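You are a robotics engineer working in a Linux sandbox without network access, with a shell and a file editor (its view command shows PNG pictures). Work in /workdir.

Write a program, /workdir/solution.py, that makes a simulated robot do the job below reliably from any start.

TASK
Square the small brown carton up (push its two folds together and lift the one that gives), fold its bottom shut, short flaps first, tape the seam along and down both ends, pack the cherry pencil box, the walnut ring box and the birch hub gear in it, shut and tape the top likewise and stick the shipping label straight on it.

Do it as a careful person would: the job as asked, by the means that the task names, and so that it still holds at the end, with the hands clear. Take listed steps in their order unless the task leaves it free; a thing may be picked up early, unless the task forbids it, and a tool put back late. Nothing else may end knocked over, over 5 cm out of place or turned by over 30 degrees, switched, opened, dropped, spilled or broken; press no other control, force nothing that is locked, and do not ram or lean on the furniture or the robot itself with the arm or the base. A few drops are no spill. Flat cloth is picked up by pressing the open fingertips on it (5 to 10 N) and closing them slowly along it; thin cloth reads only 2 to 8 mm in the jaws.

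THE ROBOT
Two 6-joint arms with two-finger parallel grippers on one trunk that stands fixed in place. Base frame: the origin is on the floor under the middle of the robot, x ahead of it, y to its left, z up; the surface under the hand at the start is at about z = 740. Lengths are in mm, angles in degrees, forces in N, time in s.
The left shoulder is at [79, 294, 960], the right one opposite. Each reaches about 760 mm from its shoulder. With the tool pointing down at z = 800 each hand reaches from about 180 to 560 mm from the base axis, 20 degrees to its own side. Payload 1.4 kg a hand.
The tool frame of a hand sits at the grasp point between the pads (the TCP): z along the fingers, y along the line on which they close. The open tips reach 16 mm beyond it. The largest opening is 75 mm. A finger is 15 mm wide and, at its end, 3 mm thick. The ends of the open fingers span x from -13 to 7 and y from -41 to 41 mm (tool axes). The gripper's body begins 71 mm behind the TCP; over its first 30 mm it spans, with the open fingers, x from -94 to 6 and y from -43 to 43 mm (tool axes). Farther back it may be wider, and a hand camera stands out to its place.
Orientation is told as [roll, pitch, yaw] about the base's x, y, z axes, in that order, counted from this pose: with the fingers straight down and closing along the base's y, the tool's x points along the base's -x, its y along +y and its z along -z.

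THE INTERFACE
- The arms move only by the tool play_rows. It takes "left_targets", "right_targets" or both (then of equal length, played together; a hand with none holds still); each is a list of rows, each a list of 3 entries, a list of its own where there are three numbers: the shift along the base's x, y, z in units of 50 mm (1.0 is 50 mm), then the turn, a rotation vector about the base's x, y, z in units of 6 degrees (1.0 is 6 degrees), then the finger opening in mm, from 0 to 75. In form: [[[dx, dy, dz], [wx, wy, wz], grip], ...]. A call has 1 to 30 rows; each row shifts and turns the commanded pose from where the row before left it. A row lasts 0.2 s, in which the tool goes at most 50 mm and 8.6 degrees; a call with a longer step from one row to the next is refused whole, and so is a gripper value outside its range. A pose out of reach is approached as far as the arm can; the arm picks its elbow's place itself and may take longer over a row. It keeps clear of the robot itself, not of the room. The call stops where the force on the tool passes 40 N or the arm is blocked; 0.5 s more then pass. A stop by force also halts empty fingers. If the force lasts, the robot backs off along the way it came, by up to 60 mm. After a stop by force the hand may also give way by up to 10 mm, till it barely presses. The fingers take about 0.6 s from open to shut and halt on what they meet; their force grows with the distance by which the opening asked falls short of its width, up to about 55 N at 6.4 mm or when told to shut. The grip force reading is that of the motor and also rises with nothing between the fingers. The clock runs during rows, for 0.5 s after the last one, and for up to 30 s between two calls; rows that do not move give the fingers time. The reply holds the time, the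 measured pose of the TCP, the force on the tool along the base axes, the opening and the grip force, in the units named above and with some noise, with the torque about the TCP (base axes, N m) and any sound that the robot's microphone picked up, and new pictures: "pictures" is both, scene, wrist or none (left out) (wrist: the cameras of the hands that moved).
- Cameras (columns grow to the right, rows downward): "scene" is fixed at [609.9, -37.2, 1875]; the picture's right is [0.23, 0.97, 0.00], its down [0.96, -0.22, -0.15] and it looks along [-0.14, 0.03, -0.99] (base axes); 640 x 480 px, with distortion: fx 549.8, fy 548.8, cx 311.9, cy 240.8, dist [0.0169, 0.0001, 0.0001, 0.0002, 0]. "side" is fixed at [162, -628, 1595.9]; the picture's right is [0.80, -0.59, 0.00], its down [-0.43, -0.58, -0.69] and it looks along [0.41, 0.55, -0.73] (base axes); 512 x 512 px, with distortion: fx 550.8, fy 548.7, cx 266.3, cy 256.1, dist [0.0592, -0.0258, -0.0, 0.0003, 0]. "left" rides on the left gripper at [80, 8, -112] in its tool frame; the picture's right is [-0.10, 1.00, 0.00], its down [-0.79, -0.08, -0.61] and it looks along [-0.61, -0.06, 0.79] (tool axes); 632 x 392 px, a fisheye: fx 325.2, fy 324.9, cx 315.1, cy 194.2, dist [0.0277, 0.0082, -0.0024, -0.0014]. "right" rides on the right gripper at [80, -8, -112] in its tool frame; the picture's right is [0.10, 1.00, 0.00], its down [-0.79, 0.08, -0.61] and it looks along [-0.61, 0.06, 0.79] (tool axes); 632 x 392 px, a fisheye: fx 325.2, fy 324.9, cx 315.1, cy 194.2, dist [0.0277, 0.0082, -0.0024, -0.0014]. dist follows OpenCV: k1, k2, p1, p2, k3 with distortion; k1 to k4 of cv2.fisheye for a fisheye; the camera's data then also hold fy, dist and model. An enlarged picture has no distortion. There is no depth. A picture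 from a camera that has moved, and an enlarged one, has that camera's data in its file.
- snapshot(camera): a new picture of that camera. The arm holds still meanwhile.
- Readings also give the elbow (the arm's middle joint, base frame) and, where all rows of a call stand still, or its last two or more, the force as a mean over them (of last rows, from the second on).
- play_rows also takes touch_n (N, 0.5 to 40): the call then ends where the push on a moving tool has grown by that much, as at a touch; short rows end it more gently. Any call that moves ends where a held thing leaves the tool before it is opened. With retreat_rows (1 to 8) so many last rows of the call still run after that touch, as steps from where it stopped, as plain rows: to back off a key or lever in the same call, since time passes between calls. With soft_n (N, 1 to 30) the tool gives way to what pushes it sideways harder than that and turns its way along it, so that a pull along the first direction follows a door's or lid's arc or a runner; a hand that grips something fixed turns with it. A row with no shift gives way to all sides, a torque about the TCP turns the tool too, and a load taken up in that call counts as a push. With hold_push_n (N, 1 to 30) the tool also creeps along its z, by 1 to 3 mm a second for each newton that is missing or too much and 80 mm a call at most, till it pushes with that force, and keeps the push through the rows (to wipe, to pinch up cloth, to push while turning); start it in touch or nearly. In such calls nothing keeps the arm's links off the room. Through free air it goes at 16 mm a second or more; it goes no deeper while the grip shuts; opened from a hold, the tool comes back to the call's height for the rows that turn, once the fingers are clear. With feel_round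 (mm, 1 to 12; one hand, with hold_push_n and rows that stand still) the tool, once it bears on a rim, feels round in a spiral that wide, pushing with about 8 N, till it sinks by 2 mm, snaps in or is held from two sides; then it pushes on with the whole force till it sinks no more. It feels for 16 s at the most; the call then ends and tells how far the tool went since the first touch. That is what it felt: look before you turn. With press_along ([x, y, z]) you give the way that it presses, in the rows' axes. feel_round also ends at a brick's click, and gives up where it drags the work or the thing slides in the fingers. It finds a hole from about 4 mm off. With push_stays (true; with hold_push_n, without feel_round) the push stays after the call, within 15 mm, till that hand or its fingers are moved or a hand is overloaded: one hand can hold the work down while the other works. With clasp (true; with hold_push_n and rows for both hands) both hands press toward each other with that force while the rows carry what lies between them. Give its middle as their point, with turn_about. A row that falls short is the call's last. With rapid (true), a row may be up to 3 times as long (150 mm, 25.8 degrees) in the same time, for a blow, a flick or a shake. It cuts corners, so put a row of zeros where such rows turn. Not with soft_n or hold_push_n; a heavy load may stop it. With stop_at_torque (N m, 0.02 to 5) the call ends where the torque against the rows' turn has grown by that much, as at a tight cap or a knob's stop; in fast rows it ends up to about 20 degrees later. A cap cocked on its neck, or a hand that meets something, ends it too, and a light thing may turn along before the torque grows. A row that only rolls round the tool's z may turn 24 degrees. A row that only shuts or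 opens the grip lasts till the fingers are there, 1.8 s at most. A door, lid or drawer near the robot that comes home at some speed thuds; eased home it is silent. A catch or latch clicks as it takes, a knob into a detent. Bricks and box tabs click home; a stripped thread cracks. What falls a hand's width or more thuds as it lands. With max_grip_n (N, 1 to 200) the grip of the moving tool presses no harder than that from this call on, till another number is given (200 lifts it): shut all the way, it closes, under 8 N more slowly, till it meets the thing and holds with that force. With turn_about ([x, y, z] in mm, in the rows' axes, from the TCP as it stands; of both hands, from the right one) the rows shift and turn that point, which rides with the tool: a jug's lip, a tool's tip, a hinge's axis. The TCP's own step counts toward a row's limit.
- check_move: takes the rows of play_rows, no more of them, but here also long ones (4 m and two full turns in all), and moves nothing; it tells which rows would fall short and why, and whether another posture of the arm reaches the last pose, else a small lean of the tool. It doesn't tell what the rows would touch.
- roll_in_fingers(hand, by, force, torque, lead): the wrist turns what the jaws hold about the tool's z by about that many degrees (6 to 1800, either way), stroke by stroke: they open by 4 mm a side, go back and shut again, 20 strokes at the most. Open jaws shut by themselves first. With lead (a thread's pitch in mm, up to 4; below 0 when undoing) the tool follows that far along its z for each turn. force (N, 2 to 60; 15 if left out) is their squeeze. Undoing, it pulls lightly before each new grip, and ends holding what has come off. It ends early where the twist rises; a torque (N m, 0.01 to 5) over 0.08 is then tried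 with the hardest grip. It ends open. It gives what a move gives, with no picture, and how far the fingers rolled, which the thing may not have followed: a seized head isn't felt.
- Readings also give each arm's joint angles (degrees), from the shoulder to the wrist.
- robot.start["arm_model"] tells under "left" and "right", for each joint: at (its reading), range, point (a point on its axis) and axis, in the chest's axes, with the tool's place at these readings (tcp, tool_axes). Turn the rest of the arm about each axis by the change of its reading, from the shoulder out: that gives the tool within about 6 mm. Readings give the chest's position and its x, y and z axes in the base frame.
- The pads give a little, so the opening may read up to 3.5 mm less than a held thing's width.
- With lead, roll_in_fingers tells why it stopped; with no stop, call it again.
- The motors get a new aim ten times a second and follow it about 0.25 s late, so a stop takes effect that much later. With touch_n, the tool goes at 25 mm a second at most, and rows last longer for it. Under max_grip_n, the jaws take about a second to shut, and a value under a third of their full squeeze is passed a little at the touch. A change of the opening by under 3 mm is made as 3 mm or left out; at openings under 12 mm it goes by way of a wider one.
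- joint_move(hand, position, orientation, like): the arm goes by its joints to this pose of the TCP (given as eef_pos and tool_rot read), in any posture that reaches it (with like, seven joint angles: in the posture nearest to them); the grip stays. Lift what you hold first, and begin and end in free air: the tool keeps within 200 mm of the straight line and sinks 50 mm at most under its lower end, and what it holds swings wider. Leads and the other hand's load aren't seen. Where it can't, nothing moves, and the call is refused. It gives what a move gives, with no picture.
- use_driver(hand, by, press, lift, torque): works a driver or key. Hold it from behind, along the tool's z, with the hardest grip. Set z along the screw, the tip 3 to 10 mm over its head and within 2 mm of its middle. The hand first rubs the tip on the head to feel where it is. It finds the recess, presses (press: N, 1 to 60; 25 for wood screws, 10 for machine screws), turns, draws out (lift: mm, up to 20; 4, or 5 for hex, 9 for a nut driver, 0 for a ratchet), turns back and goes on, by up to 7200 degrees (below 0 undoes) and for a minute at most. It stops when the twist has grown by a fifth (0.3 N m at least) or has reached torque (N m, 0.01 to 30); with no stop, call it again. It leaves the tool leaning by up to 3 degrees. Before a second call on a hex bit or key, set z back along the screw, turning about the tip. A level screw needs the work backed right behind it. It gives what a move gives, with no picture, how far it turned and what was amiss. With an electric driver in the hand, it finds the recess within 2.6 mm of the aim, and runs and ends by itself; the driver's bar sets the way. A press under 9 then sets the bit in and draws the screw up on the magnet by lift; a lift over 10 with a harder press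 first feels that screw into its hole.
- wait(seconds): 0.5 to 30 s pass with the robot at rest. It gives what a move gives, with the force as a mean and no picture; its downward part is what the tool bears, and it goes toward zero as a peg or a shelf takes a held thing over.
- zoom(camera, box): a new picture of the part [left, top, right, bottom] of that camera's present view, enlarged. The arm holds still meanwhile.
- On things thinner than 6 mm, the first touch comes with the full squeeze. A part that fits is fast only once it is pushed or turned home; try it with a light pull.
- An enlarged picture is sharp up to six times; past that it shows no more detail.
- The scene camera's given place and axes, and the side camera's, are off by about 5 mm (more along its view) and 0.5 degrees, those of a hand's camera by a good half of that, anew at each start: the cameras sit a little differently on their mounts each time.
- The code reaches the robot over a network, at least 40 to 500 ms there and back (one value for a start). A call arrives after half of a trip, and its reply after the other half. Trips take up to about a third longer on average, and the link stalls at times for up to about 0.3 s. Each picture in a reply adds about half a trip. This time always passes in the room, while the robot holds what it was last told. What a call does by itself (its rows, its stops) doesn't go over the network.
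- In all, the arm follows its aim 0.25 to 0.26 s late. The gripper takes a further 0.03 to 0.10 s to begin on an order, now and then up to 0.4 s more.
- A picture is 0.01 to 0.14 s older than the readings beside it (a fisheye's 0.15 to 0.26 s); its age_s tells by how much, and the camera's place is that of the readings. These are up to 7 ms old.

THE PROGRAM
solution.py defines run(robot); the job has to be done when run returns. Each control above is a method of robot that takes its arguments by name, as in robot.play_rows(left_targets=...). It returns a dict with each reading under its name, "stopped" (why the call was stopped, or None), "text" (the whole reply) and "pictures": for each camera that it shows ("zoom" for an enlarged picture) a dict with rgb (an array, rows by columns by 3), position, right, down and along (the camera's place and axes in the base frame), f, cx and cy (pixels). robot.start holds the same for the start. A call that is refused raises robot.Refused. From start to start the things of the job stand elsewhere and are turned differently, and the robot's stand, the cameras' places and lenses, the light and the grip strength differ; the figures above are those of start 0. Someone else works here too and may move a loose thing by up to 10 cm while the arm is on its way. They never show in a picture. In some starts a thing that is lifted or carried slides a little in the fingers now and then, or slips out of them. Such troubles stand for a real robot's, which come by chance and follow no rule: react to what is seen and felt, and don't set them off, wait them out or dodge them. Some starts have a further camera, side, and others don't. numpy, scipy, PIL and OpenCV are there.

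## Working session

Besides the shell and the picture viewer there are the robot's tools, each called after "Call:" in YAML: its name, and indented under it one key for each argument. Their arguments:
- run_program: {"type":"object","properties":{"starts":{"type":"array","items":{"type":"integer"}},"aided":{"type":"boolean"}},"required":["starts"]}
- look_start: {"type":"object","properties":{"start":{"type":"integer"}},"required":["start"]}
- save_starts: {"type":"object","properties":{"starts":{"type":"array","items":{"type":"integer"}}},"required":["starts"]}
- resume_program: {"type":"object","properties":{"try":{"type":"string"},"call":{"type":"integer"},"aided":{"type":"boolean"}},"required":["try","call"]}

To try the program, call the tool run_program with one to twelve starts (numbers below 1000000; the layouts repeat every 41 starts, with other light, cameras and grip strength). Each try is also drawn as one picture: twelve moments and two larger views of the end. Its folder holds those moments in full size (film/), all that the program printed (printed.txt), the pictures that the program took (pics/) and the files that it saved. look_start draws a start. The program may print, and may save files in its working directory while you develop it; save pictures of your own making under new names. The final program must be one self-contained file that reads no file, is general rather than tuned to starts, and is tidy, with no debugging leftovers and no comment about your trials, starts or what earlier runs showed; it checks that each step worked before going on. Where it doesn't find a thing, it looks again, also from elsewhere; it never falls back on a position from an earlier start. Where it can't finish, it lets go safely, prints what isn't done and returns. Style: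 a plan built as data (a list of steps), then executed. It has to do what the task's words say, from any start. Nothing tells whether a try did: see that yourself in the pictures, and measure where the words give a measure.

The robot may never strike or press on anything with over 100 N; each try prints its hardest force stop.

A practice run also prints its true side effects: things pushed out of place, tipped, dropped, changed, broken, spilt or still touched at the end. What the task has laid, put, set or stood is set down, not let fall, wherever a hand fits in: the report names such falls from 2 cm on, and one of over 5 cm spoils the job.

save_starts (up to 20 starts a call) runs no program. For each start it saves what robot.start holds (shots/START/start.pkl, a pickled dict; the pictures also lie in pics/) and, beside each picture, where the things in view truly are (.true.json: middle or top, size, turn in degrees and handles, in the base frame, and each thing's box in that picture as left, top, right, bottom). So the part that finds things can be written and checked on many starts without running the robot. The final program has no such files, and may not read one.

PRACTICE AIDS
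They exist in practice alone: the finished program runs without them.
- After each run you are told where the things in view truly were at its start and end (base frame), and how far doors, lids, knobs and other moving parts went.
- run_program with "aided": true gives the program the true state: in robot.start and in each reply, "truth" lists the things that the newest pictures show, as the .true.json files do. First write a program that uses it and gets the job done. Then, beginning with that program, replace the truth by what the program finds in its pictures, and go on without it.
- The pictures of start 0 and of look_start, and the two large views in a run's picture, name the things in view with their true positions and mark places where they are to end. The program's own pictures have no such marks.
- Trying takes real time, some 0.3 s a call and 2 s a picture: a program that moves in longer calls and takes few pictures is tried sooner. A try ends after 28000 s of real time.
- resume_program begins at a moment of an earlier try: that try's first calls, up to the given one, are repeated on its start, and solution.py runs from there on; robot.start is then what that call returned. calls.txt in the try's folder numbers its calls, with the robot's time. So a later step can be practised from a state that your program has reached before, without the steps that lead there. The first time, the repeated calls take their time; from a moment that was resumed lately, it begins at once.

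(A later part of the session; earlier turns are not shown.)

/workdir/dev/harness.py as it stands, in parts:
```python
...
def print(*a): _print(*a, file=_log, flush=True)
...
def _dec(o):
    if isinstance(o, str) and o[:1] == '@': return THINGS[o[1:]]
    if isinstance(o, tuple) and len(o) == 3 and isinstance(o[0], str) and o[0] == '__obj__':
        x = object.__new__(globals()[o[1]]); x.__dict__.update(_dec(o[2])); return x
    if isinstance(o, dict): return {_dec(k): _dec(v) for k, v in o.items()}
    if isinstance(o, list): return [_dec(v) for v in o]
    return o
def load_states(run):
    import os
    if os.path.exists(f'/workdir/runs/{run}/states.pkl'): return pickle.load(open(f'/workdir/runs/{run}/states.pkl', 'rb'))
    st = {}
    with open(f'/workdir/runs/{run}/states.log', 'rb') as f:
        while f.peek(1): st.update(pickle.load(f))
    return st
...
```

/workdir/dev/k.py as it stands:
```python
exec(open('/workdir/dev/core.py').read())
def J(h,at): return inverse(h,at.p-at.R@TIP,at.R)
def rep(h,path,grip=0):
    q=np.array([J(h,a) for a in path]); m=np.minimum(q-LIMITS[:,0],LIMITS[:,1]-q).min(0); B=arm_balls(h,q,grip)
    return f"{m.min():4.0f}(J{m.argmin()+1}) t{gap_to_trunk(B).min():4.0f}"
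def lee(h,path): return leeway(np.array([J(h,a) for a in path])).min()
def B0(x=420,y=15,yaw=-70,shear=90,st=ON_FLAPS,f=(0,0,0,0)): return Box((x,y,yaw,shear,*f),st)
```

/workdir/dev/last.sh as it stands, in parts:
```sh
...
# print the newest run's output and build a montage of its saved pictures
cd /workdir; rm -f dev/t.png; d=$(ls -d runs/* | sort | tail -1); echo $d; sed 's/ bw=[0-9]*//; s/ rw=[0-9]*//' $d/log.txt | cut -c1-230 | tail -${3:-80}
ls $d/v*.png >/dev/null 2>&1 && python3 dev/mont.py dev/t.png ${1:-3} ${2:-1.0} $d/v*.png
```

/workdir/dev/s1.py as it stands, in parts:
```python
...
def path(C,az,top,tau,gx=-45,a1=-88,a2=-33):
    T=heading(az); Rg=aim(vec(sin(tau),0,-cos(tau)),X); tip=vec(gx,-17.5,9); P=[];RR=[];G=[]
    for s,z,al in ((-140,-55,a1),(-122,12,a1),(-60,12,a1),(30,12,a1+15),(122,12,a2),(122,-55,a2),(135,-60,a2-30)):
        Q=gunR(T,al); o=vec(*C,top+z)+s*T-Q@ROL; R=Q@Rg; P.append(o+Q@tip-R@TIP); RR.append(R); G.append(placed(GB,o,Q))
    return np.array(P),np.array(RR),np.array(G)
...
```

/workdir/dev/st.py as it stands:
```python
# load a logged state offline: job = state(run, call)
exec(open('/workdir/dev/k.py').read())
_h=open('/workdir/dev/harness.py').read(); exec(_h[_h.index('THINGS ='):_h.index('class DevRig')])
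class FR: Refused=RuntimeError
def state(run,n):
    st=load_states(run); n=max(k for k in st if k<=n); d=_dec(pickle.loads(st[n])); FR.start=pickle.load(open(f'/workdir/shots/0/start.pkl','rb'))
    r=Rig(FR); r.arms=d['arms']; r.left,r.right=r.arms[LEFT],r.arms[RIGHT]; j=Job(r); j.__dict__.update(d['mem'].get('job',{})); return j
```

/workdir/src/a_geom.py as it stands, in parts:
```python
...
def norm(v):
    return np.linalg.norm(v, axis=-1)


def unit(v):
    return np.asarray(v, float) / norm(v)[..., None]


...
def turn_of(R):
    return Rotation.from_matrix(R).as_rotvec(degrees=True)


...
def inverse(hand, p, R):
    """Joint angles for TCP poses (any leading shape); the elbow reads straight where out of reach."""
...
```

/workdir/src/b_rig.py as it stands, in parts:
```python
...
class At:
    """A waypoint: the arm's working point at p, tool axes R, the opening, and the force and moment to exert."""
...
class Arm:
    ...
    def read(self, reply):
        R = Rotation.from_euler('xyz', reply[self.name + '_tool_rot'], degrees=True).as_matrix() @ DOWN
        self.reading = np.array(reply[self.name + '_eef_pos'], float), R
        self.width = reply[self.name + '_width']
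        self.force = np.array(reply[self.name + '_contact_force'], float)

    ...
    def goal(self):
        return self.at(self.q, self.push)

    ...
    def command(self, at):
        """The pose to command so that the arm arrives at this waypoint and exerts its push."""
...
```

```bash
cd /workdir; cat > dev/b3.py <<'E'
exec(open('/workdir/dev/st.py').read())
for run,n in (('092_start42',351),('092_start48',360),('092_start59',298),('092_start67',458),('092_start76',354),('092_start41',None),('092_start56',None),('092_start66',None),('092_start53',None),('091_start5',320),('091_start35',383)):
    if n is None:
        n=int([l for l in open(f'/workdir/runs/{run}/log.txt') if '] edge t=' in l][0][1:].split(']')[0])-1
    j=state(run,n); box=j.box; a=j.left; r0=a.reading
    at=At(a.goal.p,a.goal.R,0,-20*Z); p,R=a.command(at)
    k=state(run,n+1)
    print(run,n,'lag',p-r0[0],round(norm(p-r0[0])),round(norm(turn_of(R@r0[1].T))),'dq',inverse(LEFT,p,R)-inverse(LEFT,*r0),'q',a.q.round(),'| after',k.left.reading[0]-r0[0],k.left.force,'sent-read',round(norm(k.left.sent[0]-k.left.reading[0])))
E
python3 dev/b3.py; grep -A2 "edge t=" runs/092_start{41,56,66,53}/log.txt | grep " l p" | cut -c1-170
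```

```text
092_start42 351 lag [ -77.8   53.3 -109.7] 145 28 dq [-0.5  6.5  6.8 15.4  6.9 -2.4] q [ 23.   9. 125.  -4.  59.  23.] | after [-0.4 -0.2 -0.9] [-1.9  2.1  4. ] sent-read 10
092_start48 360 lag [ -70.9   50.1 -107.1] 138 27 dq [ 0.4  7.   6.  13.5  9.7 -2.2] q [ 21.  18. 113.   5.  52.  14.] | after [ 1.   0.4 -0.8] [-0.4  0.5  3.9] sent-read 17
092_start59 298 lag [ -69.4   55.3 -107.7] 139 28 dq [-0.5  7.3  5.4 15.   8.9 -2.5] q [ 22.  16. 115.   3.  53.  17.] | after [ 0.5  0.4 -1.3] [-0.7  1.3  2.7] sent-read 13
092_start67 458 lag [ -67.5   58.2 -111.2] 143 27 dq [-0.4  6.9  5.6 14.4 11.  -4. ] q [ 20.  19. 112.   4.  54.  17.] | after [ 0.2  0.5 -0.5] [0.6 1.1 3. ] sent-read 1
092_start76 354 lag [ -69.7   51.6 -108.6] 139 27 dq [ 0.3  6.9  5.8 14.2  9.2 -2.4] q [ 22.  18. 112.   4.  53.  16.] | after [ 1.5  0.7 -1. ] [-0.4  0.8  2.6] sent-read 14
092_start41 357 lag [ -61.    57.8 -123.4] 149 28 dq [-0.4  7.1  6.  14.9  8.4 -2.4] q [ 27.  17. 113.   2.  56.  20.] | after [ -4.7   0.8 -10.5] [-2.9 -0.4 19.5] sent-read 140
092_start56 285 lag [ -55.3   49.9 -100.1] 125 24 dq [-0.4  6.6  6.  10.4 11.  -2.3] q [ 19.  18. 110.  11.  47.   8.] | after [-2.3  2.6 -7.3] [ 0.6 -1.9 19.6] sent-read 120
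092_start66 342 lag [ -60.3   52.4 -104.8] 132 26 dq [ 0.4  6.8  5.7 12.  11.3 -2.3] q [ 21.  18. 111.   9.  48.  10.] | after [-4.   2.4 -7.8] [-0.6 -2.2 20.7] sent-read 131
092_start53 309 lag [ -64.8   52.4 -104. ] 133 27 dq [ 0.3  6.6  6.3 12.5  9.8 -1. ] q [ 25.  14. 117.   3.  53.  17.] | after [ -2.2   3.8 -11.8] [-1.9  0.8 22. ] sent-read 119
091_start5 320 lag [-51.3  43.3 -88. ] 111 22 dq [-0.2  5.   5.3 11.1  8.7 -1.9] q [ 20.  11. 113.  14.  49.   9.] | after [ -1.   -6.9 -13.8] [0.1 2.1 2.5] sent-read 28
091_start35 383 lag [-57.1  44.1 -84.4] 111 23 dq [-0.3  4.7  5.6 12.1  8.4 -1.6] q [ 20.   8. 117.  12.  50.  11.] | after [ -1.3  -3.3 -18.3] [-0.1  0.4  3.7] sent-read 31
runs/092_start41/log.txt-    l p=[432.5 -5.3 920.7] e=[-2.5 -2.9 -1.3] er=[-0.4 0.4 -0.6] F=[-2.9 -0.4 19.5] w=0.0 q=[ 27  17 113   2  56  20]
runs/092_start56/log.txt-    l p=[422.9 41.1 923.7] e=[1 -1.4 1.7] er=[-0.1 -0.3 -0.1] F=[0.6 -1.9 19.6] w=0.0 q=[ 19  18 110  11  47   8]
runs/092_start56/log.txt-    l p=[425.1 30.8 849.5] e=[0 0.1 0.5] er=[0.2 0.2 0] F=[0.7 -2.1 19.3] w=0.0 q=[ 21  27 118  -9  50  12]
runs/092_start66/log.txt-    l p=[418.2 26 925.7] e=[-0.5 -2.6 3.7] er=[-0.8 -0.3 -0.7] F=[-0.6 -2.2 20.7] w=0.0 q=[ 21  18 111   9  48  10]
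runs/092_start66/log.txt-    l p=[420.1 30.6 851.2] e=[0.2 -1 2.2] er=[-0.4 -0.3 -0.3] F=[0.5 -2.2 20] w=0.0 q=[ 21  25 121 -11  51  13]
runs/092_start53/log.txt-    l p=[401.9 19.4 917] e=[-1.8 0.9 -5] er=[0.2 0.7 -0.9] F=[-1.9 0.8 22] w=0.0 q=[ 25  14 117   3  53  17]
```

```bash
cd /workdir; cat > dev/b4.py <<'E'
exec(open('/workdir/dev/st.py').read())
import glob,os
rows=[]
for d in sorted(glob.glob('/workdir/runs/0[89]*')):
    run=os.path.basename(d)
    try: st=load_states(run)
    except Exception: continue
    prev={}
    for n in sorted(k for k in st if k>0):
        A=_dec(pickle.loads(st[n]))['arms']
        for h,a in A.items():
            s=a.sent[0]
            if h in prev and norm(prev[h]-s)>1:
                lag=s-a.reading[0]
                if norm(lag)>72 and norm(a.push[:3])>1: rows.append((norm(lag),-a.force@unit(lag),norm(a.force),norm(turn_of(a.sent[1]@a.reading[1].T)),h=='left',n))
            prev[h]=s
R=np.array(sorted(set(rows))); print(len(R))
for lo in range(2,28,2):
    m=(R[:,1]>=lo)&(R[:,1]<lo+2)
    if m.any(): print(lo,m.sum(),R[m][np.argsort(-R[m][:,0])[:3]].round(0).tolist())
E
python3 dev/b4.py
```

```text
136
2 2 [[73.0, 2.0, 2.0, 7.0, 1.0, 287.0], [72.0, 2.0, 2.0, 7.0, 1.0, 313.0]]
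10 6 [[102.0, 12.0, 15.0, 31.0, 0.0, 167.0], [81.0, 12.0, 15.0, 15.0, 0.0, 333.0], [78.0, 12.0, 16.0, 14.0, 0.0, 540.0]]
12 10 [[114.0, 14.0, 22.0, 21.0, 1.0, 332.0], [80.0, 13.0, 17.0, 15.0, 0.0, 241.0], [79.0, 14.0, 14.0, 15.0, 0.0, 126.0]]
14 44 [[140.0, 15.0, 20.0, 27.0, 1.0, 358.0], [130.0, 16.0, 20.0, 25.0, 1.0, 652.0], [130.0, 15.0, 23.0, 22.0, 1.0, 588.0]]
16 37 [[131.0, 17.0, 21.0, 27.0, 1.0, 343.0], [128.0, 16.0, 23.0, 24.0, 1.0, 280.0], [123.0, 16.0, 22.0, 23.0, 1.0, 339.0]]
18 18 [[125.0, 19.0, 20.0, 24.0, 0.0, 258.0], [116.0, 19.0, 21.0, 25.0, 0.0, 89.0], [112.0, 18.0, 20.0, 23.0, 0.0, 207.0]]
20 5 [[127.0, 22.0, 23.0, 24.0, 0.0, 120.0], [111.0, 21.0, 22.0, 23.0, 0.0, 141.0], [109.0, 21.0, 21.0, 22.0, 0.0, 138.0]]
22 5 [[137.0, 23.0, 25.0, 28.0, 0.0, 165.0], [128.0, 24.0, 24.0, 24.0, 0.0, 88.0], [120.0, 23.0, 26.0, 26.0, 0.0, 144.0]]
24 3 [[126.0, 24.0, 25.0, 24.0, 0.0, 257.0], [126.0, 25.0, 26.0, 27.0, 0.0, 164.0], [116.0, 24.0, 27.0, 24.0, 0.0, 141.0]]
```

```bash
cd /workdir; for s in 41 43 50 67 42; do echo "#### $s"; awk '/^== .* 10 fold/{p=1} p{print} /^Could/{if(p)exit}' runs/092_start$s/log.txt | sed -n '/] far t=/,$p' | sed 's/er=\[[^]]*\]//; s/q=\[.*//; s/ [blfr]tf=[-0-9]*//g; s/tilt 90//; s/cnt=.*|s|/|s|/' | cut -c1-140 | grep -v "^    l p"; done
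```

```text
#### 41
[213] far t=385.3
    r p=[483.6 -136.9 1022.8] e=[-1 -0.7 1.4]  F=[4.7 1.5 3.1] w=0.0 
    C [385.0, -117.0, 867.0] yaw -42.0  bbf=62 fbf=-9 lbf=90 rbf=89 bw=92 lw=88 rw=88
[218] fit True [434.4 -63.2 -42.1 88.5 88.7 88.5 -9.8 62.5] d=[4.1 -2 -0.3 -0.9] |s|=1.1 err [-3.4 -1.6 -0.5] -0.1
    C [385.0, -117.0, 867.0] yaw -42.0 tilt 89 bbf=62 fbf=-9 lbf=90 rbf=89 bw=92 lw=88 rw=88
[221] skew 6.136143074929862 t=395.5
[224] fit True [442.2 -58.7 -40.2 87.3 89 88.2 -9.6 64] d=[7.9 4.4 1.9 -1.2] |s|=1.2 err [-4.7 -0.8 -1.5] -0.2
    C [395.0, -114.0, 868.0] yaw -40.0 tilt 89 bbf=62 fbf=-9 lbf=90 rbf=89 bw=92 lw=87 rw=87
[225] skew 16.136143074929862 t=399.6
[228] fit True [442.1 -57.6 -39.7 88.1 89.6 88.9 -9.1 63.9] d=[-0.2 1.1 0.4 0.8] |s|=1.1 err [-2.7 -2.8 -2.5] 0.3
    C [394.0, -112.0, 869.0] yaw -40.0  bbf=62 fbf=-9 lbf=90 rbf=89 bw=93 lw=87 rw=87
[229] skew 23.71072293228491 t=403.5
[232] fit True [434.6 -63.3 -41.7 93.3 90 88.6 3.7 64.3] d=[-7.4 -5.6 -2 5.2] |s|=1.1 err [-2 -1.2 -0.5] 0.3
    C [389.0, -122.0, 867.0] yaw -42.0  bbf=64 fbf=4 lbf=90 rbf=87 bw=88 lw=92 rw=92
[233] skew 13.71072293228491 t=407.4
[236] fit True [437.1 -64.2 -41.4 92.5 89.5 88.1 5.1 66] d=[2.5 -0.9 0.3 -0.8] |s|=0.8 err [-4 -0.6 0.5] 0.6
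    C [393.0, -123.0, 866.0] yaw -42.0  bbf=65 fbf=5 lbf=90 rbf=87 bw=88 lw=92 rw=92
[237] near 21.857142857142858 t=411.8
    r p=[400.7 -115.3 972.3] e=[-0.5 -2.8 -5.5]  F=[-7.2 -5.3 0.2] w=0.0 
    C [397.0, -121.0, 867.0] yaw -41.0  bbf=65 fbf=14 lbf=90 rbf=87 bw=88 lw=92 rw=92
[239] near 45.57142857142857 t=413.7
    r p=[404.2 -107.2 946.1] e=[-12.1 -14.2 -17.8]  F=[-7 -6 -0.3] w=0.0 
    C [410.0, -112.0, 868.0] yaw -38.0 tilt 91 bbf=59 fbf=10 lbf=90 rbf=86 bw=88 lw=92 rw=92
Could not fold the bottom shut, short flaps first, and take the tape gun: the near flap does not give.
#### 43
[244] far t=436.5
    r p=[472 -112.1 1022.4] e=[2 -1.1 1.1]  F=[4.5 1.6 2.3] w=0.0 
    C [372.0, -87.0, 866.0] yaw -43.0  bbf=63 fbf=-2 lbf=88 rbf=88 bw=90 lw=90 rw=90
[249] fit True [424.4 -32.4 -42.8 89.4 87.7 88.2 -0.4 66] d=[4.6 2.2 2.1 3] |s|=1.3 err [-0.2 0.1 0.5] 0.2
    C [372.0, -88.0, 866.0] yaw -43.0  bbf=63 fbf=-2 lbf=88 rbf=88 bw=90 lw=90 rw=90
[252] near 21.857142857142858 t=446.8
    r p=[373.8 -85 976.5] e=[-9.9 -10 -1.4]  F=[-11.9 -10.6 2.8] w=0.0 
    C [385.0, -76.0, 866.0] yaw -37.0  bbf=63 fbf=-0 lbf=88 rbf=88 bw=91 lw=89 rw=89
[254] near 45.57142857142857 t=448.5
    r p=[393.3 -71.6 949.5] e=[-8.5 -13.5 -14.4]  F=[-6.4 -7.7 3.9] w=0.0 
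    C [395.0, -70.0, 867.0] yaw -34.0  bbf=58 fbf=16 lbf=88 rbf=87 bw=90 lw=90 rw=90
[256] near 93.0 t=451.0
    r p=[405.7 -75.6 917.5] e=[-18.1 -21.6 -3.5]  F=[-4.3 -7.3 13.1] w=0.0 
    C [408.0, -64.0, 868.0] yaw -33.0  bbf=48 fbf=13 lbf=88 rbf=85 bw=89 lw=91 rw=91
Could not fold the bottom shut, short flaps first, and take the tape gun: the near flap does not give.
#### 50
[264] far t=445.6
    r p=[470.5 -132.7 1020.2] e=[0.4 -0.2 -1.1]  F=[4.8 0.6 2.3] w=0.0 
    C [377.0, -111.0, 866.0] yaw -43.0  bbf=63 fbf=-1 lbf=88 rbf=88 bw=91 lw=89 rw=89
[269] fit True [428.3 -55.9 -42.6 89.1 89.1 88.8 -1.3 65] d=[10.3 0.4 0.8 0.8] |s|=1.6 err [-1.4 -0.4 0.5] 0.4
    C [377.0, -111.0, 866.0] yaw -43.0  bbf=63 fbf=-1 lbf=88 rbf=88 bw=91 lw=89 rw=89
[272] near 21.857142857142858 t=455.3
    r p=[385.6 -100.4 972.9] e=[-1.9 -2 -4.9]  F=[-8.5 -6.2 -0.3] w=0.0 
    C [384.0, -112.0, 866.0] yaw -42.0  bbf=64 fbf=16 lbf=88 rbf=89 bw=92 lw=88 rw=88
[274] near 45.57142857142857 t=457.1
    r p=[390.7 -95.3 943.4] e=[-14.7 -13.9 -20.5]  F=[-7.8 -6.4 1.1] w=0.0 
    C [396.0, -100.0, 866.0] yaw -40.0  bbf=58 fbf=15 lbf=88 rbf=88 bw=92 lw=88 rw=88
Could not fold the bottom shut, short flaps first, and take the tape gun: the near flap does not give.
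#### 67
[276] far t=506.3
    r p=[482.3 -124.1 1024] e=[0.6 -0.2 2.7]  F=[5.4 2.2 2.1] w=0.0 
    C [377.0, -110.0, 866.0] yaw -40.0  bbf=63 fbf=-2 lbf=90 rbf=89 bw=93 lw=87 rw=87
[281] fit True [429.5 -52.4 -39.9 88.8 89.6 88 -1.3 63.9] d=[3.9 -2.1 0.5 -0.2] |s|=1.3 err [2.2 -0.1 0.5] 0.1
    C [377.0, -110.0, 866.0] yaw -40.0  bbf=63 fbf=-2 lbf=90 rbf=89 bw=92 lw=88 rw=88
[284] skew 4.748571262205246 t=517.0
[287] fit True [431.5 -54.5 -39.6 89.3 90.1 88 -1.2 64.1] d=[2.1 -2.1 0.3 0.4] |s|=1.0 err [2 -0.8 0.5] 0.4
    C [380.0, -112.0, 866.0] yaw -40.0  bbf=64 fbf=-2 lbf=90 rbf=89 bw=92 lw=88 rw=88
[288] near 21.857142857142858 t=521.5
    r p=[395.7 -101.6 974.7] e=[2.4 -2.8 -3.1]  F=[-7.8 -5.6 0.1] w=0.0 
    C [383.0, -110.0, 866.0] yaw -39.0  bbf=64 fbf=13 lbf=90 rbf=89 bw=92 lw=88 rw=88
[290] near 45.57142857142857 t=523.4
    r p=[399.4 -95.6 949.5] e=[-10 -15.4 -14.3]  F=[-7.1 -6.5 1.7] w=0.0 
    C [389.0, -103.0, 866.0] yaw -37.0  bbf=58 fbf=17 lbf=90 rbf=89 bw=92 lw=88 rw=88
[292] near 93.0 t=526.2
    r p=[416.3 -93.4 911.5] e=[-13 -19.9 -9.5]  F=[-4.5 -6.6 10.8] w=0.0 
    C [406.0, -88.0, 866.0] yaw -33.0  bbf=48 fbf=16 lbf=90 rbf=89 bw=92 lw=88 rw=88
Could not fold the bottom shut, short flaps first, and take the tape gun: the near flap does not give.
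#### 42
[218] far t=425.4
    r p=[456.2 -127.6 1022.7] e=[-0.5 -0.7 1.4]  F=[3.7 1.2 1.2] w=0.0 
    C [356.0, -114.0, 866.0] yaw -40.0  bbf=63 fbf=-2 lbf=90 rbf=89 bw=92 lw=88 rw=88
[223] fit True [402.3 -57.5 -39.4 88.8 88.2 88.4 -2.2 64.8] d=[2.4 -2.5 0.4 2.2] |s|=1.0 err [-3.5 -1.6 0.5] 0.6
    C [356.0, -114.0, 866.0] yaw -40.0  bbf=63 fbf=-2 lbf=90 rbf=89 bw=91 lw=89 rw=89
[226] skew 4.823482517354364 t=436.8
[229] fit True [398.5 -61.9 -40.2 89.7 88.4 88.5 2.3 66.1] d=[-3.8 -4.4 -0.8 0.9] |s|=1.4 err [-3.2 -1.1 0.5] -0.2
    C [352.0, -119.0, 866.0] yaw -40.0  bbf=64 fbf=3 lbf=90 rbf=88 bw=91 lw=89 rw=89
[230] near 21.857142857142858 t=442.0
    r p=[366 -106.9 975.3] e=[-0.5 -2.6 -2.5]  F=[-6.9 -6.8 0.7] w=0.0 
    C [354.0, -118.0, 867.0] yaw -40.0  bbf=64 fbf=14 lbf=90 rbf=88 bw=91 lw=89 rw=89
[232] near 45.57142857142857 t=444.2
    r p=[371.8 -99.7 949] e=[-10.8 -14.1 -14.9]  F=[-6.9 -7.3 1] w=0.0 
    C [366.0, -106.0, 867.0] yaw -37.0  bbf=59 fbf=11 lbf=90 rbf=88 bw=91 lw=89 rw=89
[234] near 93.0 t=447.1
    r p=[391.2 -96.6 915.9] e=[-11.2 -18 -5.1]  F=[-2.2 -5.7 11.1] w=0.0 
    C [386.0, -96.0, 866.0] yaw -33.0  bbf=48 fbf=14 lbf=90 rbf=86 bw=89 lw=91 rw=91
[243] fit True [421.1 -33.6 -32.1 90.8 89.9 89.5 16.9 31] d=[22.6 28.4 8.1 1.1] |s|=0.9 err [-3.6 -0.9 0.5] -0.1
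    C [385.0, -98.0, 866.0] yaw -32.0  bbf=34 fbf=16 lbf=90 rbf=84 bw=89 lw=91 rw=91
Could not fold the bottom shut, short flaps first, and take the tape gun: the near flap is not shut.
```

```bash
cd /workdir; for s in 41 43 50 67 42 48 53 56 59 66 76; do echo "#### $s"; grep -A3 -E "\] near (2|3|4)[0-9.]* t=" runs/092_start$s/log.txt | grep -v "^--" | paste - - - - | sed -E 's/near ([0-9]+)[.0-9]* t=[0-9.]*/near \1/; s/l p=\[[^]]*\] e=(\[[^]]*\]) er=(\[[^]]*\]) F=(\[[^]]*\]) w=[0-9.]* q=\[[^]]*\]/L \1 \3/; s/r p=\[[^]]*\] e=(\[[^]]*\]) er=\[[^]]*\] F=(\[[^]]*\]) w=[0-9.]* q=\[[^]]*\]/R \1 \2/; s/ tilt [0-9]*//; s/ bw=[0-9]*//; s/ rw=[0-9]*//; s/\.0//g; s/[ \t]+/ /g' | awk '{o=""; for(i=1;i<=NF;i++){ if($i ~ /^[blfr][tb]f=/){split($i,a,"="); if(a[2]+0>9||$i ~ /^f/) o=o" "$i} else o=o" "$i}; print o}' | cut -c1-200; done
```

```text
#### 41
 [237] near 21 L [-1 -4.6 0.8] [0.3 5 3.9] R [-0.5 -2.8 -5.5] [-7.2 -5.3 0.2] C [397, -121, 867] yaw -41 bbf=65 fbf=14 lbf=90 rbf=87 ftf=1 lw=92
 [239] near 45 L [3.8 4.3 1.6] [3.2 4.3 -0.3] R [-12.1 -14.2 -17.8] [-7 -6 -0.3] C [410, -112, 868] yaw -38 bbf=59 fbf=10 lbf=90 rbf=86 ftf=1 lw=92
 [289] near 23 L [0.3 -7.3 1.2] [6.5 0.4 2.3] R [-0 -0.9 -2] [-7.5 -5 -0.1] C [411, -146, 866] yaw -38 bbf=65 fbf=21 lbf=89 rbf=87 ftf=0 lw=92
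 [291] near 46 L [2.6 -9.6 0.9] [4.4 1.1 0.9] R [-8.9 5.3 -2.8] [-8.3 -2.4 1.8] C [407, -146, 866] yaw -39 bbf=57 fbf=48 lbf=89 rbf=89 ftf=0 lw=92
#### 43
 [252] near 21 L [1.9 9.6 -2] [5.1 8.5 2.8] R [-9.9 -10 -1.4] [-11.9 -10.6 2.8] C [385, -76, 866] yaw -37 bbf=63 fbf=-0 lbf=88 rbf=88 ftf=-1 lw=89
 [254] near 45 L [4.1 16.1 -2.7] [2.7 6.8 0.5] R [-8.5 -13.5 -14.4] [-6.4 -7.7 3.9] C [395, -70, 867] yaw -34 bbf=58 fbf=16 lbf=88 rbf=87 ftf=-0 lw=90
 [306] near 25 L [0.5 -0.5 0.1] [5.2 3.3 2.5] R [0.7 0 -0.4] [-8.4 -5.6 -0.1] C [400, -85, 866] yaw -37 bbf=65 fbf=29 lbf=89 rbf=87 ftf=1 lw=92
 [308] near 47 L [2.4 -1 -0.8] [4.4 3.8 0] R [-6 1.4 -0.7] [-9.2 -6.1 3.7] C [400, -84, 866] yaw -37 bbf=57 fbf=50 lbf=89 rbf=89 ftf=1 lw=92
#### 50
 [272] near 21 L [-2.4 -1.6 -3.1] [2.8 5.8 3.4] R [-1.9 -2 -4.9] [-8.5 -6.2 -0.3] C [384, -112, 866] yaw -42 bbf=64 fbf=16 lbf=88 rbf=89 ftf=-0 lw=88
 [274] near 45 L [1.1 8.1 -3.2] [3.6 3.3 -0.1] R [-14.7 -13.9 -20.5] [-7.8 -6.4 1.1] C [396, -100, 866] yaw -40 bbf=58 fbf=15 lbf=88 rbf=88 ftf=-0 lw=88
 [324] near 27 L [-1.9 -3 -1.8] [5.6 1.2 1.1] R [-1.3 -1.1 -2.5] [-7.3 -5.4 1.4] C [382, -128, 866] yaw -37 bbf=64 fbf=25 lbf=88 rbf=88 ftf=0 lw=91
 [326] near 49 L [-1 -3.1 -1.4] [4.5 0.3 -0.5] R [-7.4 1.3 -2.3] [-7.8 -3.8 3.1] C [381, -127, 866] yaw -37 bbf=55 fbf=50 lbf=88 rbf=88 ftf=0 lw=91
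#### 67
 [288] near 21 L [1.1 -0.8 -1.5] [3.7 2.9 0.8] R [2.4 -2.8 -3.1] [-7.8 -5.6 0.1] C [383, -110, 866] yaw -39 bbf=64 fbf=13 lbf=90 rbf=89 ftf=-1 lw=88
 [290] near 45 L [2.6 5.7 -2.2] [4.1 5.1 -0.3] R [-10 -15.4 -14.3] [-7.1 -6.5 1.7] C [389, -103, 866] yaw -37 bbf=58 fbf=17 lbf=90 rbf=89 ftf=-1 lw=88
 [330] near 27 L [4.8 4.8 1.8] [5.2 6.3 3] R [-9.1 -10.8 3.9] [-11.3 -10.5 4.4] C [401, -91, 866] yaw -36 bbf=63 fbf=-4 lbf=90 rbf=89 ftf=-5 lw=87
 [332] near 49 L [4.5 7.6 0.6] [2 5.5 0.4] R [-6.9 -10.4 -9] [-6.1 -6.9 3] C [407, -89, 867] yaw -34 bbf=55 fbf=18 lbf=90 rbf=89 ftf=0 lw=88
 [384] near 26 L [0.5 -7.1 0.5] [7.2 2.3 1.4] R [2.6 -2.7 -1.9] [-7.6 -5.5 -1.1] C [425, -110, 867] yaw -35 bbf=64 fbf=25 lbf=90 rbf=87 ftf=1 lw=92
 [386] near 48 L [1.4 -8.8 0.6] [4.9 1.7 -0.5] R [-8.4 3.4 -4.4] [-8.3 -2.8 2.2] C [421, -110, 866] yaw -36 bbf=55 fbf=51 lbf=90 rbf=89 ftf=1 lw=92
#### 42
 [230] near 21 L [-0.3 -4.7 1.6] [2.8 4.1 2.7] R [-0.5 -2.6 -2.5] [-6.9 -6.8 0.7] C [354, -118, 867] yaw -40 bbf=64 fbf=14 lbf=90 rbf=88 ftf=1 lw=89
 [232] near 45 L [3 5.2 0] [3.6 4.5 0.6] R [-10.8 -14.1 -14.9] [-6.9 -7.3 1] C [366, -106, 867] yaw -37 bbf=59 fbf=11 lbf=90 rbf=88 ftf=1 lw=89
 [290] near 27 L [0.5 -7 2.7] [6.2 1.2 3] R [4.2 -1.3 -1.1] [-9 -6.2 -0.1] C [402, -110, 866] yaw -31 bbf=64 fbf=24 lbf=90 rbf=87 ftf=1 lw=91
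 [292] near 49 L [2.6 -7.7 2.6] [5.7 1.5 0.4] R [-5.7 1.4 -0] [-8 -4.8 2.4] C [400, -109, 866] yaw -31 bbf=55 fbf=47 lbf=90 rbf=88 ftf=1 lw=91
#### 48
 [297] near 21 L [0.9 0.7 1.6] [2.2 5.1 5.5] R [-2.5 -1 -3.1] [-8.6 -5.6 0] C [385, -106, 868] yaw -40 bbf=64 fbf=20 lbf=89 rbf=88 ftf=0 lw=91
 [299] near 45 L [-0.7 0.8 0.8] [2 4.2 0] R [5.5 -1.5 -4.5] [-7 -4.6 1.5] C [385, -106, 866] yaw -40 bbf=58 fbf=49 lbf=89 rbf=87 ftf=1 lw=91
#### 53
 [246] near 21 L [-0.8 -0.7 0.8] [4.6 1.7 2.8] R [1.6 -1.6 2] [-7.5 -6.7 -0.6] C [370, -121, 867] yaw -40 bbf=64 fbf=24 lbf=90 rbf=88 ftf=1 lw=91
 [248] near 45 L [-0.3 -0.2 0] [2.9 3.1 -0.4] R [0.1 -0.9 -1.3] [-5.8 -4.2 1.6] C [370, -121, 866] yaw -40 bbf=58 fbf=50 lbf=90 rbf=88 ftf=0 lw=91
#### 56
 [226] near 21 L [-2.4 -2.2 -0.5] [0.4 5.7 3.3] R [0.3 -0.9 -0] [-8.7 -6.4 0] C [376, -94, 866] yaw -44 bbf=64 fbf=24 lbf=88 rbf=88 ftf=0 lw=89
 [228] near 45 L [-2.4 -2.8 -0.6] [3 4.3 0] R [0.6 -0.5 -1.9] [-7.2 -4.4 2.7] C [377, -95, 866] yaw -44 bbf=58 fbf=50 lbf=88 rbf=88 ftf=0 lw=90
 [525] near 23 L [-0.7 -4.8 -0.3] [3.1 1.4 2.8] R [1 -2.3 1.9] [-7.6 -5.9 1.7] C [487, 6, 792] yaw -41 bbf=90 fbf=90 lbf=90 btf=24 ftf=64 ltf=90 rtf=88 lw=89
 [527] near 46 L [-0.4 -4.7 -0.2] [2.4 1.1 0.4] R [0.1 -0.7 -0.1] [-6.4 -4.5 3.2] C [488, 6, 792] yaw -41 bbf=90 fbf=90 lbf=90 btf=49 ftf=57 ltf=90 rtf=87 lw=89
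#### 59
 [232] near 21 L [-1 -0.1 0] [4.1 5.2 3.7] R [3 -4.2 -2.2] [-8 -7.1 0.1] C [389, -114, 866] yaw -37 bbf=64 fbf=23 lbf=90 rbf=88 ftf=1 lw=89
 [234] near 45 L [-1.1 -0.3 -0.9] [0.3 4.5 0.9] R [4.5 0.3 -3.5] [-6.4 -4.4 1.4] C [389, -114, 866] yaw -37 bbf=58 fbf=50 lbf=90 rbf=88 ftf=1 lw=89
#### 66
 [275] near 22 L [-1.2 -2.4 -3.2] [2.7 2.7 0.2] R [0.3 -4.8 -3.4] [-8.1 -6.3 0.5] C [373, -109, 867] yaw -44 bbf=63 fbf=21 lbf=88 rbf=88 ftf=-0 lw=90
 [277] near 46 L [-1.4 -2.4 -3.9] [0.8 4.7 -0.5] R [1.2 -3.2 -4.5] [-8.1 -5.7 3.6] C [374, -109, 866] yaw -45 bbf=57 fbf=49 lbf=88 rbf=87 ftf=-0 lw=90
 [583] near 22 L [-1.2 -1.2 -3.8] [3.5 2.5 0.1] R [-4.5 -8.1 -8.1] [-9.8 -7.9 0.8] C [483, 6, 793] yaw -40 bbf=90 fbf=90 lbf=90 btf=16 ftf=64 ltf=89 rtf=88 lw=90
 [585] near 45 L [-2 -1.8 -4.3] [3.4 1 0.4] R [-10.5 -11.5 -10.9] [-9.1 -6.9 5] C [483, 7, 792] yaw -40 bbf=90 lbf=90 rbf=90 btf=44 ftf=57 ltf=89 rtf=88 lw=90
#### 76
 [286] near 21 L [0.7 0.1 -0.4] [4.6 3.4 0.9] R [2.4 -2.4 -2.3] [-6.9 -6 1.2] C [399, -114, 866] yaw -37 bbf=65 fbf=22 lbf=89 rbf=88 ftf=1 lw=90
 [288] near 45 L [0 -0.1 -1.1] [1.1 4.1 0.1] R [3.7 1.1 -4.2] [-7.2 -4.6 3.1] C [398, -115, 866] yaw -38 bbf=58 fbf=50 lbf=89 rbf=87 ftf=1 lw=90
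```

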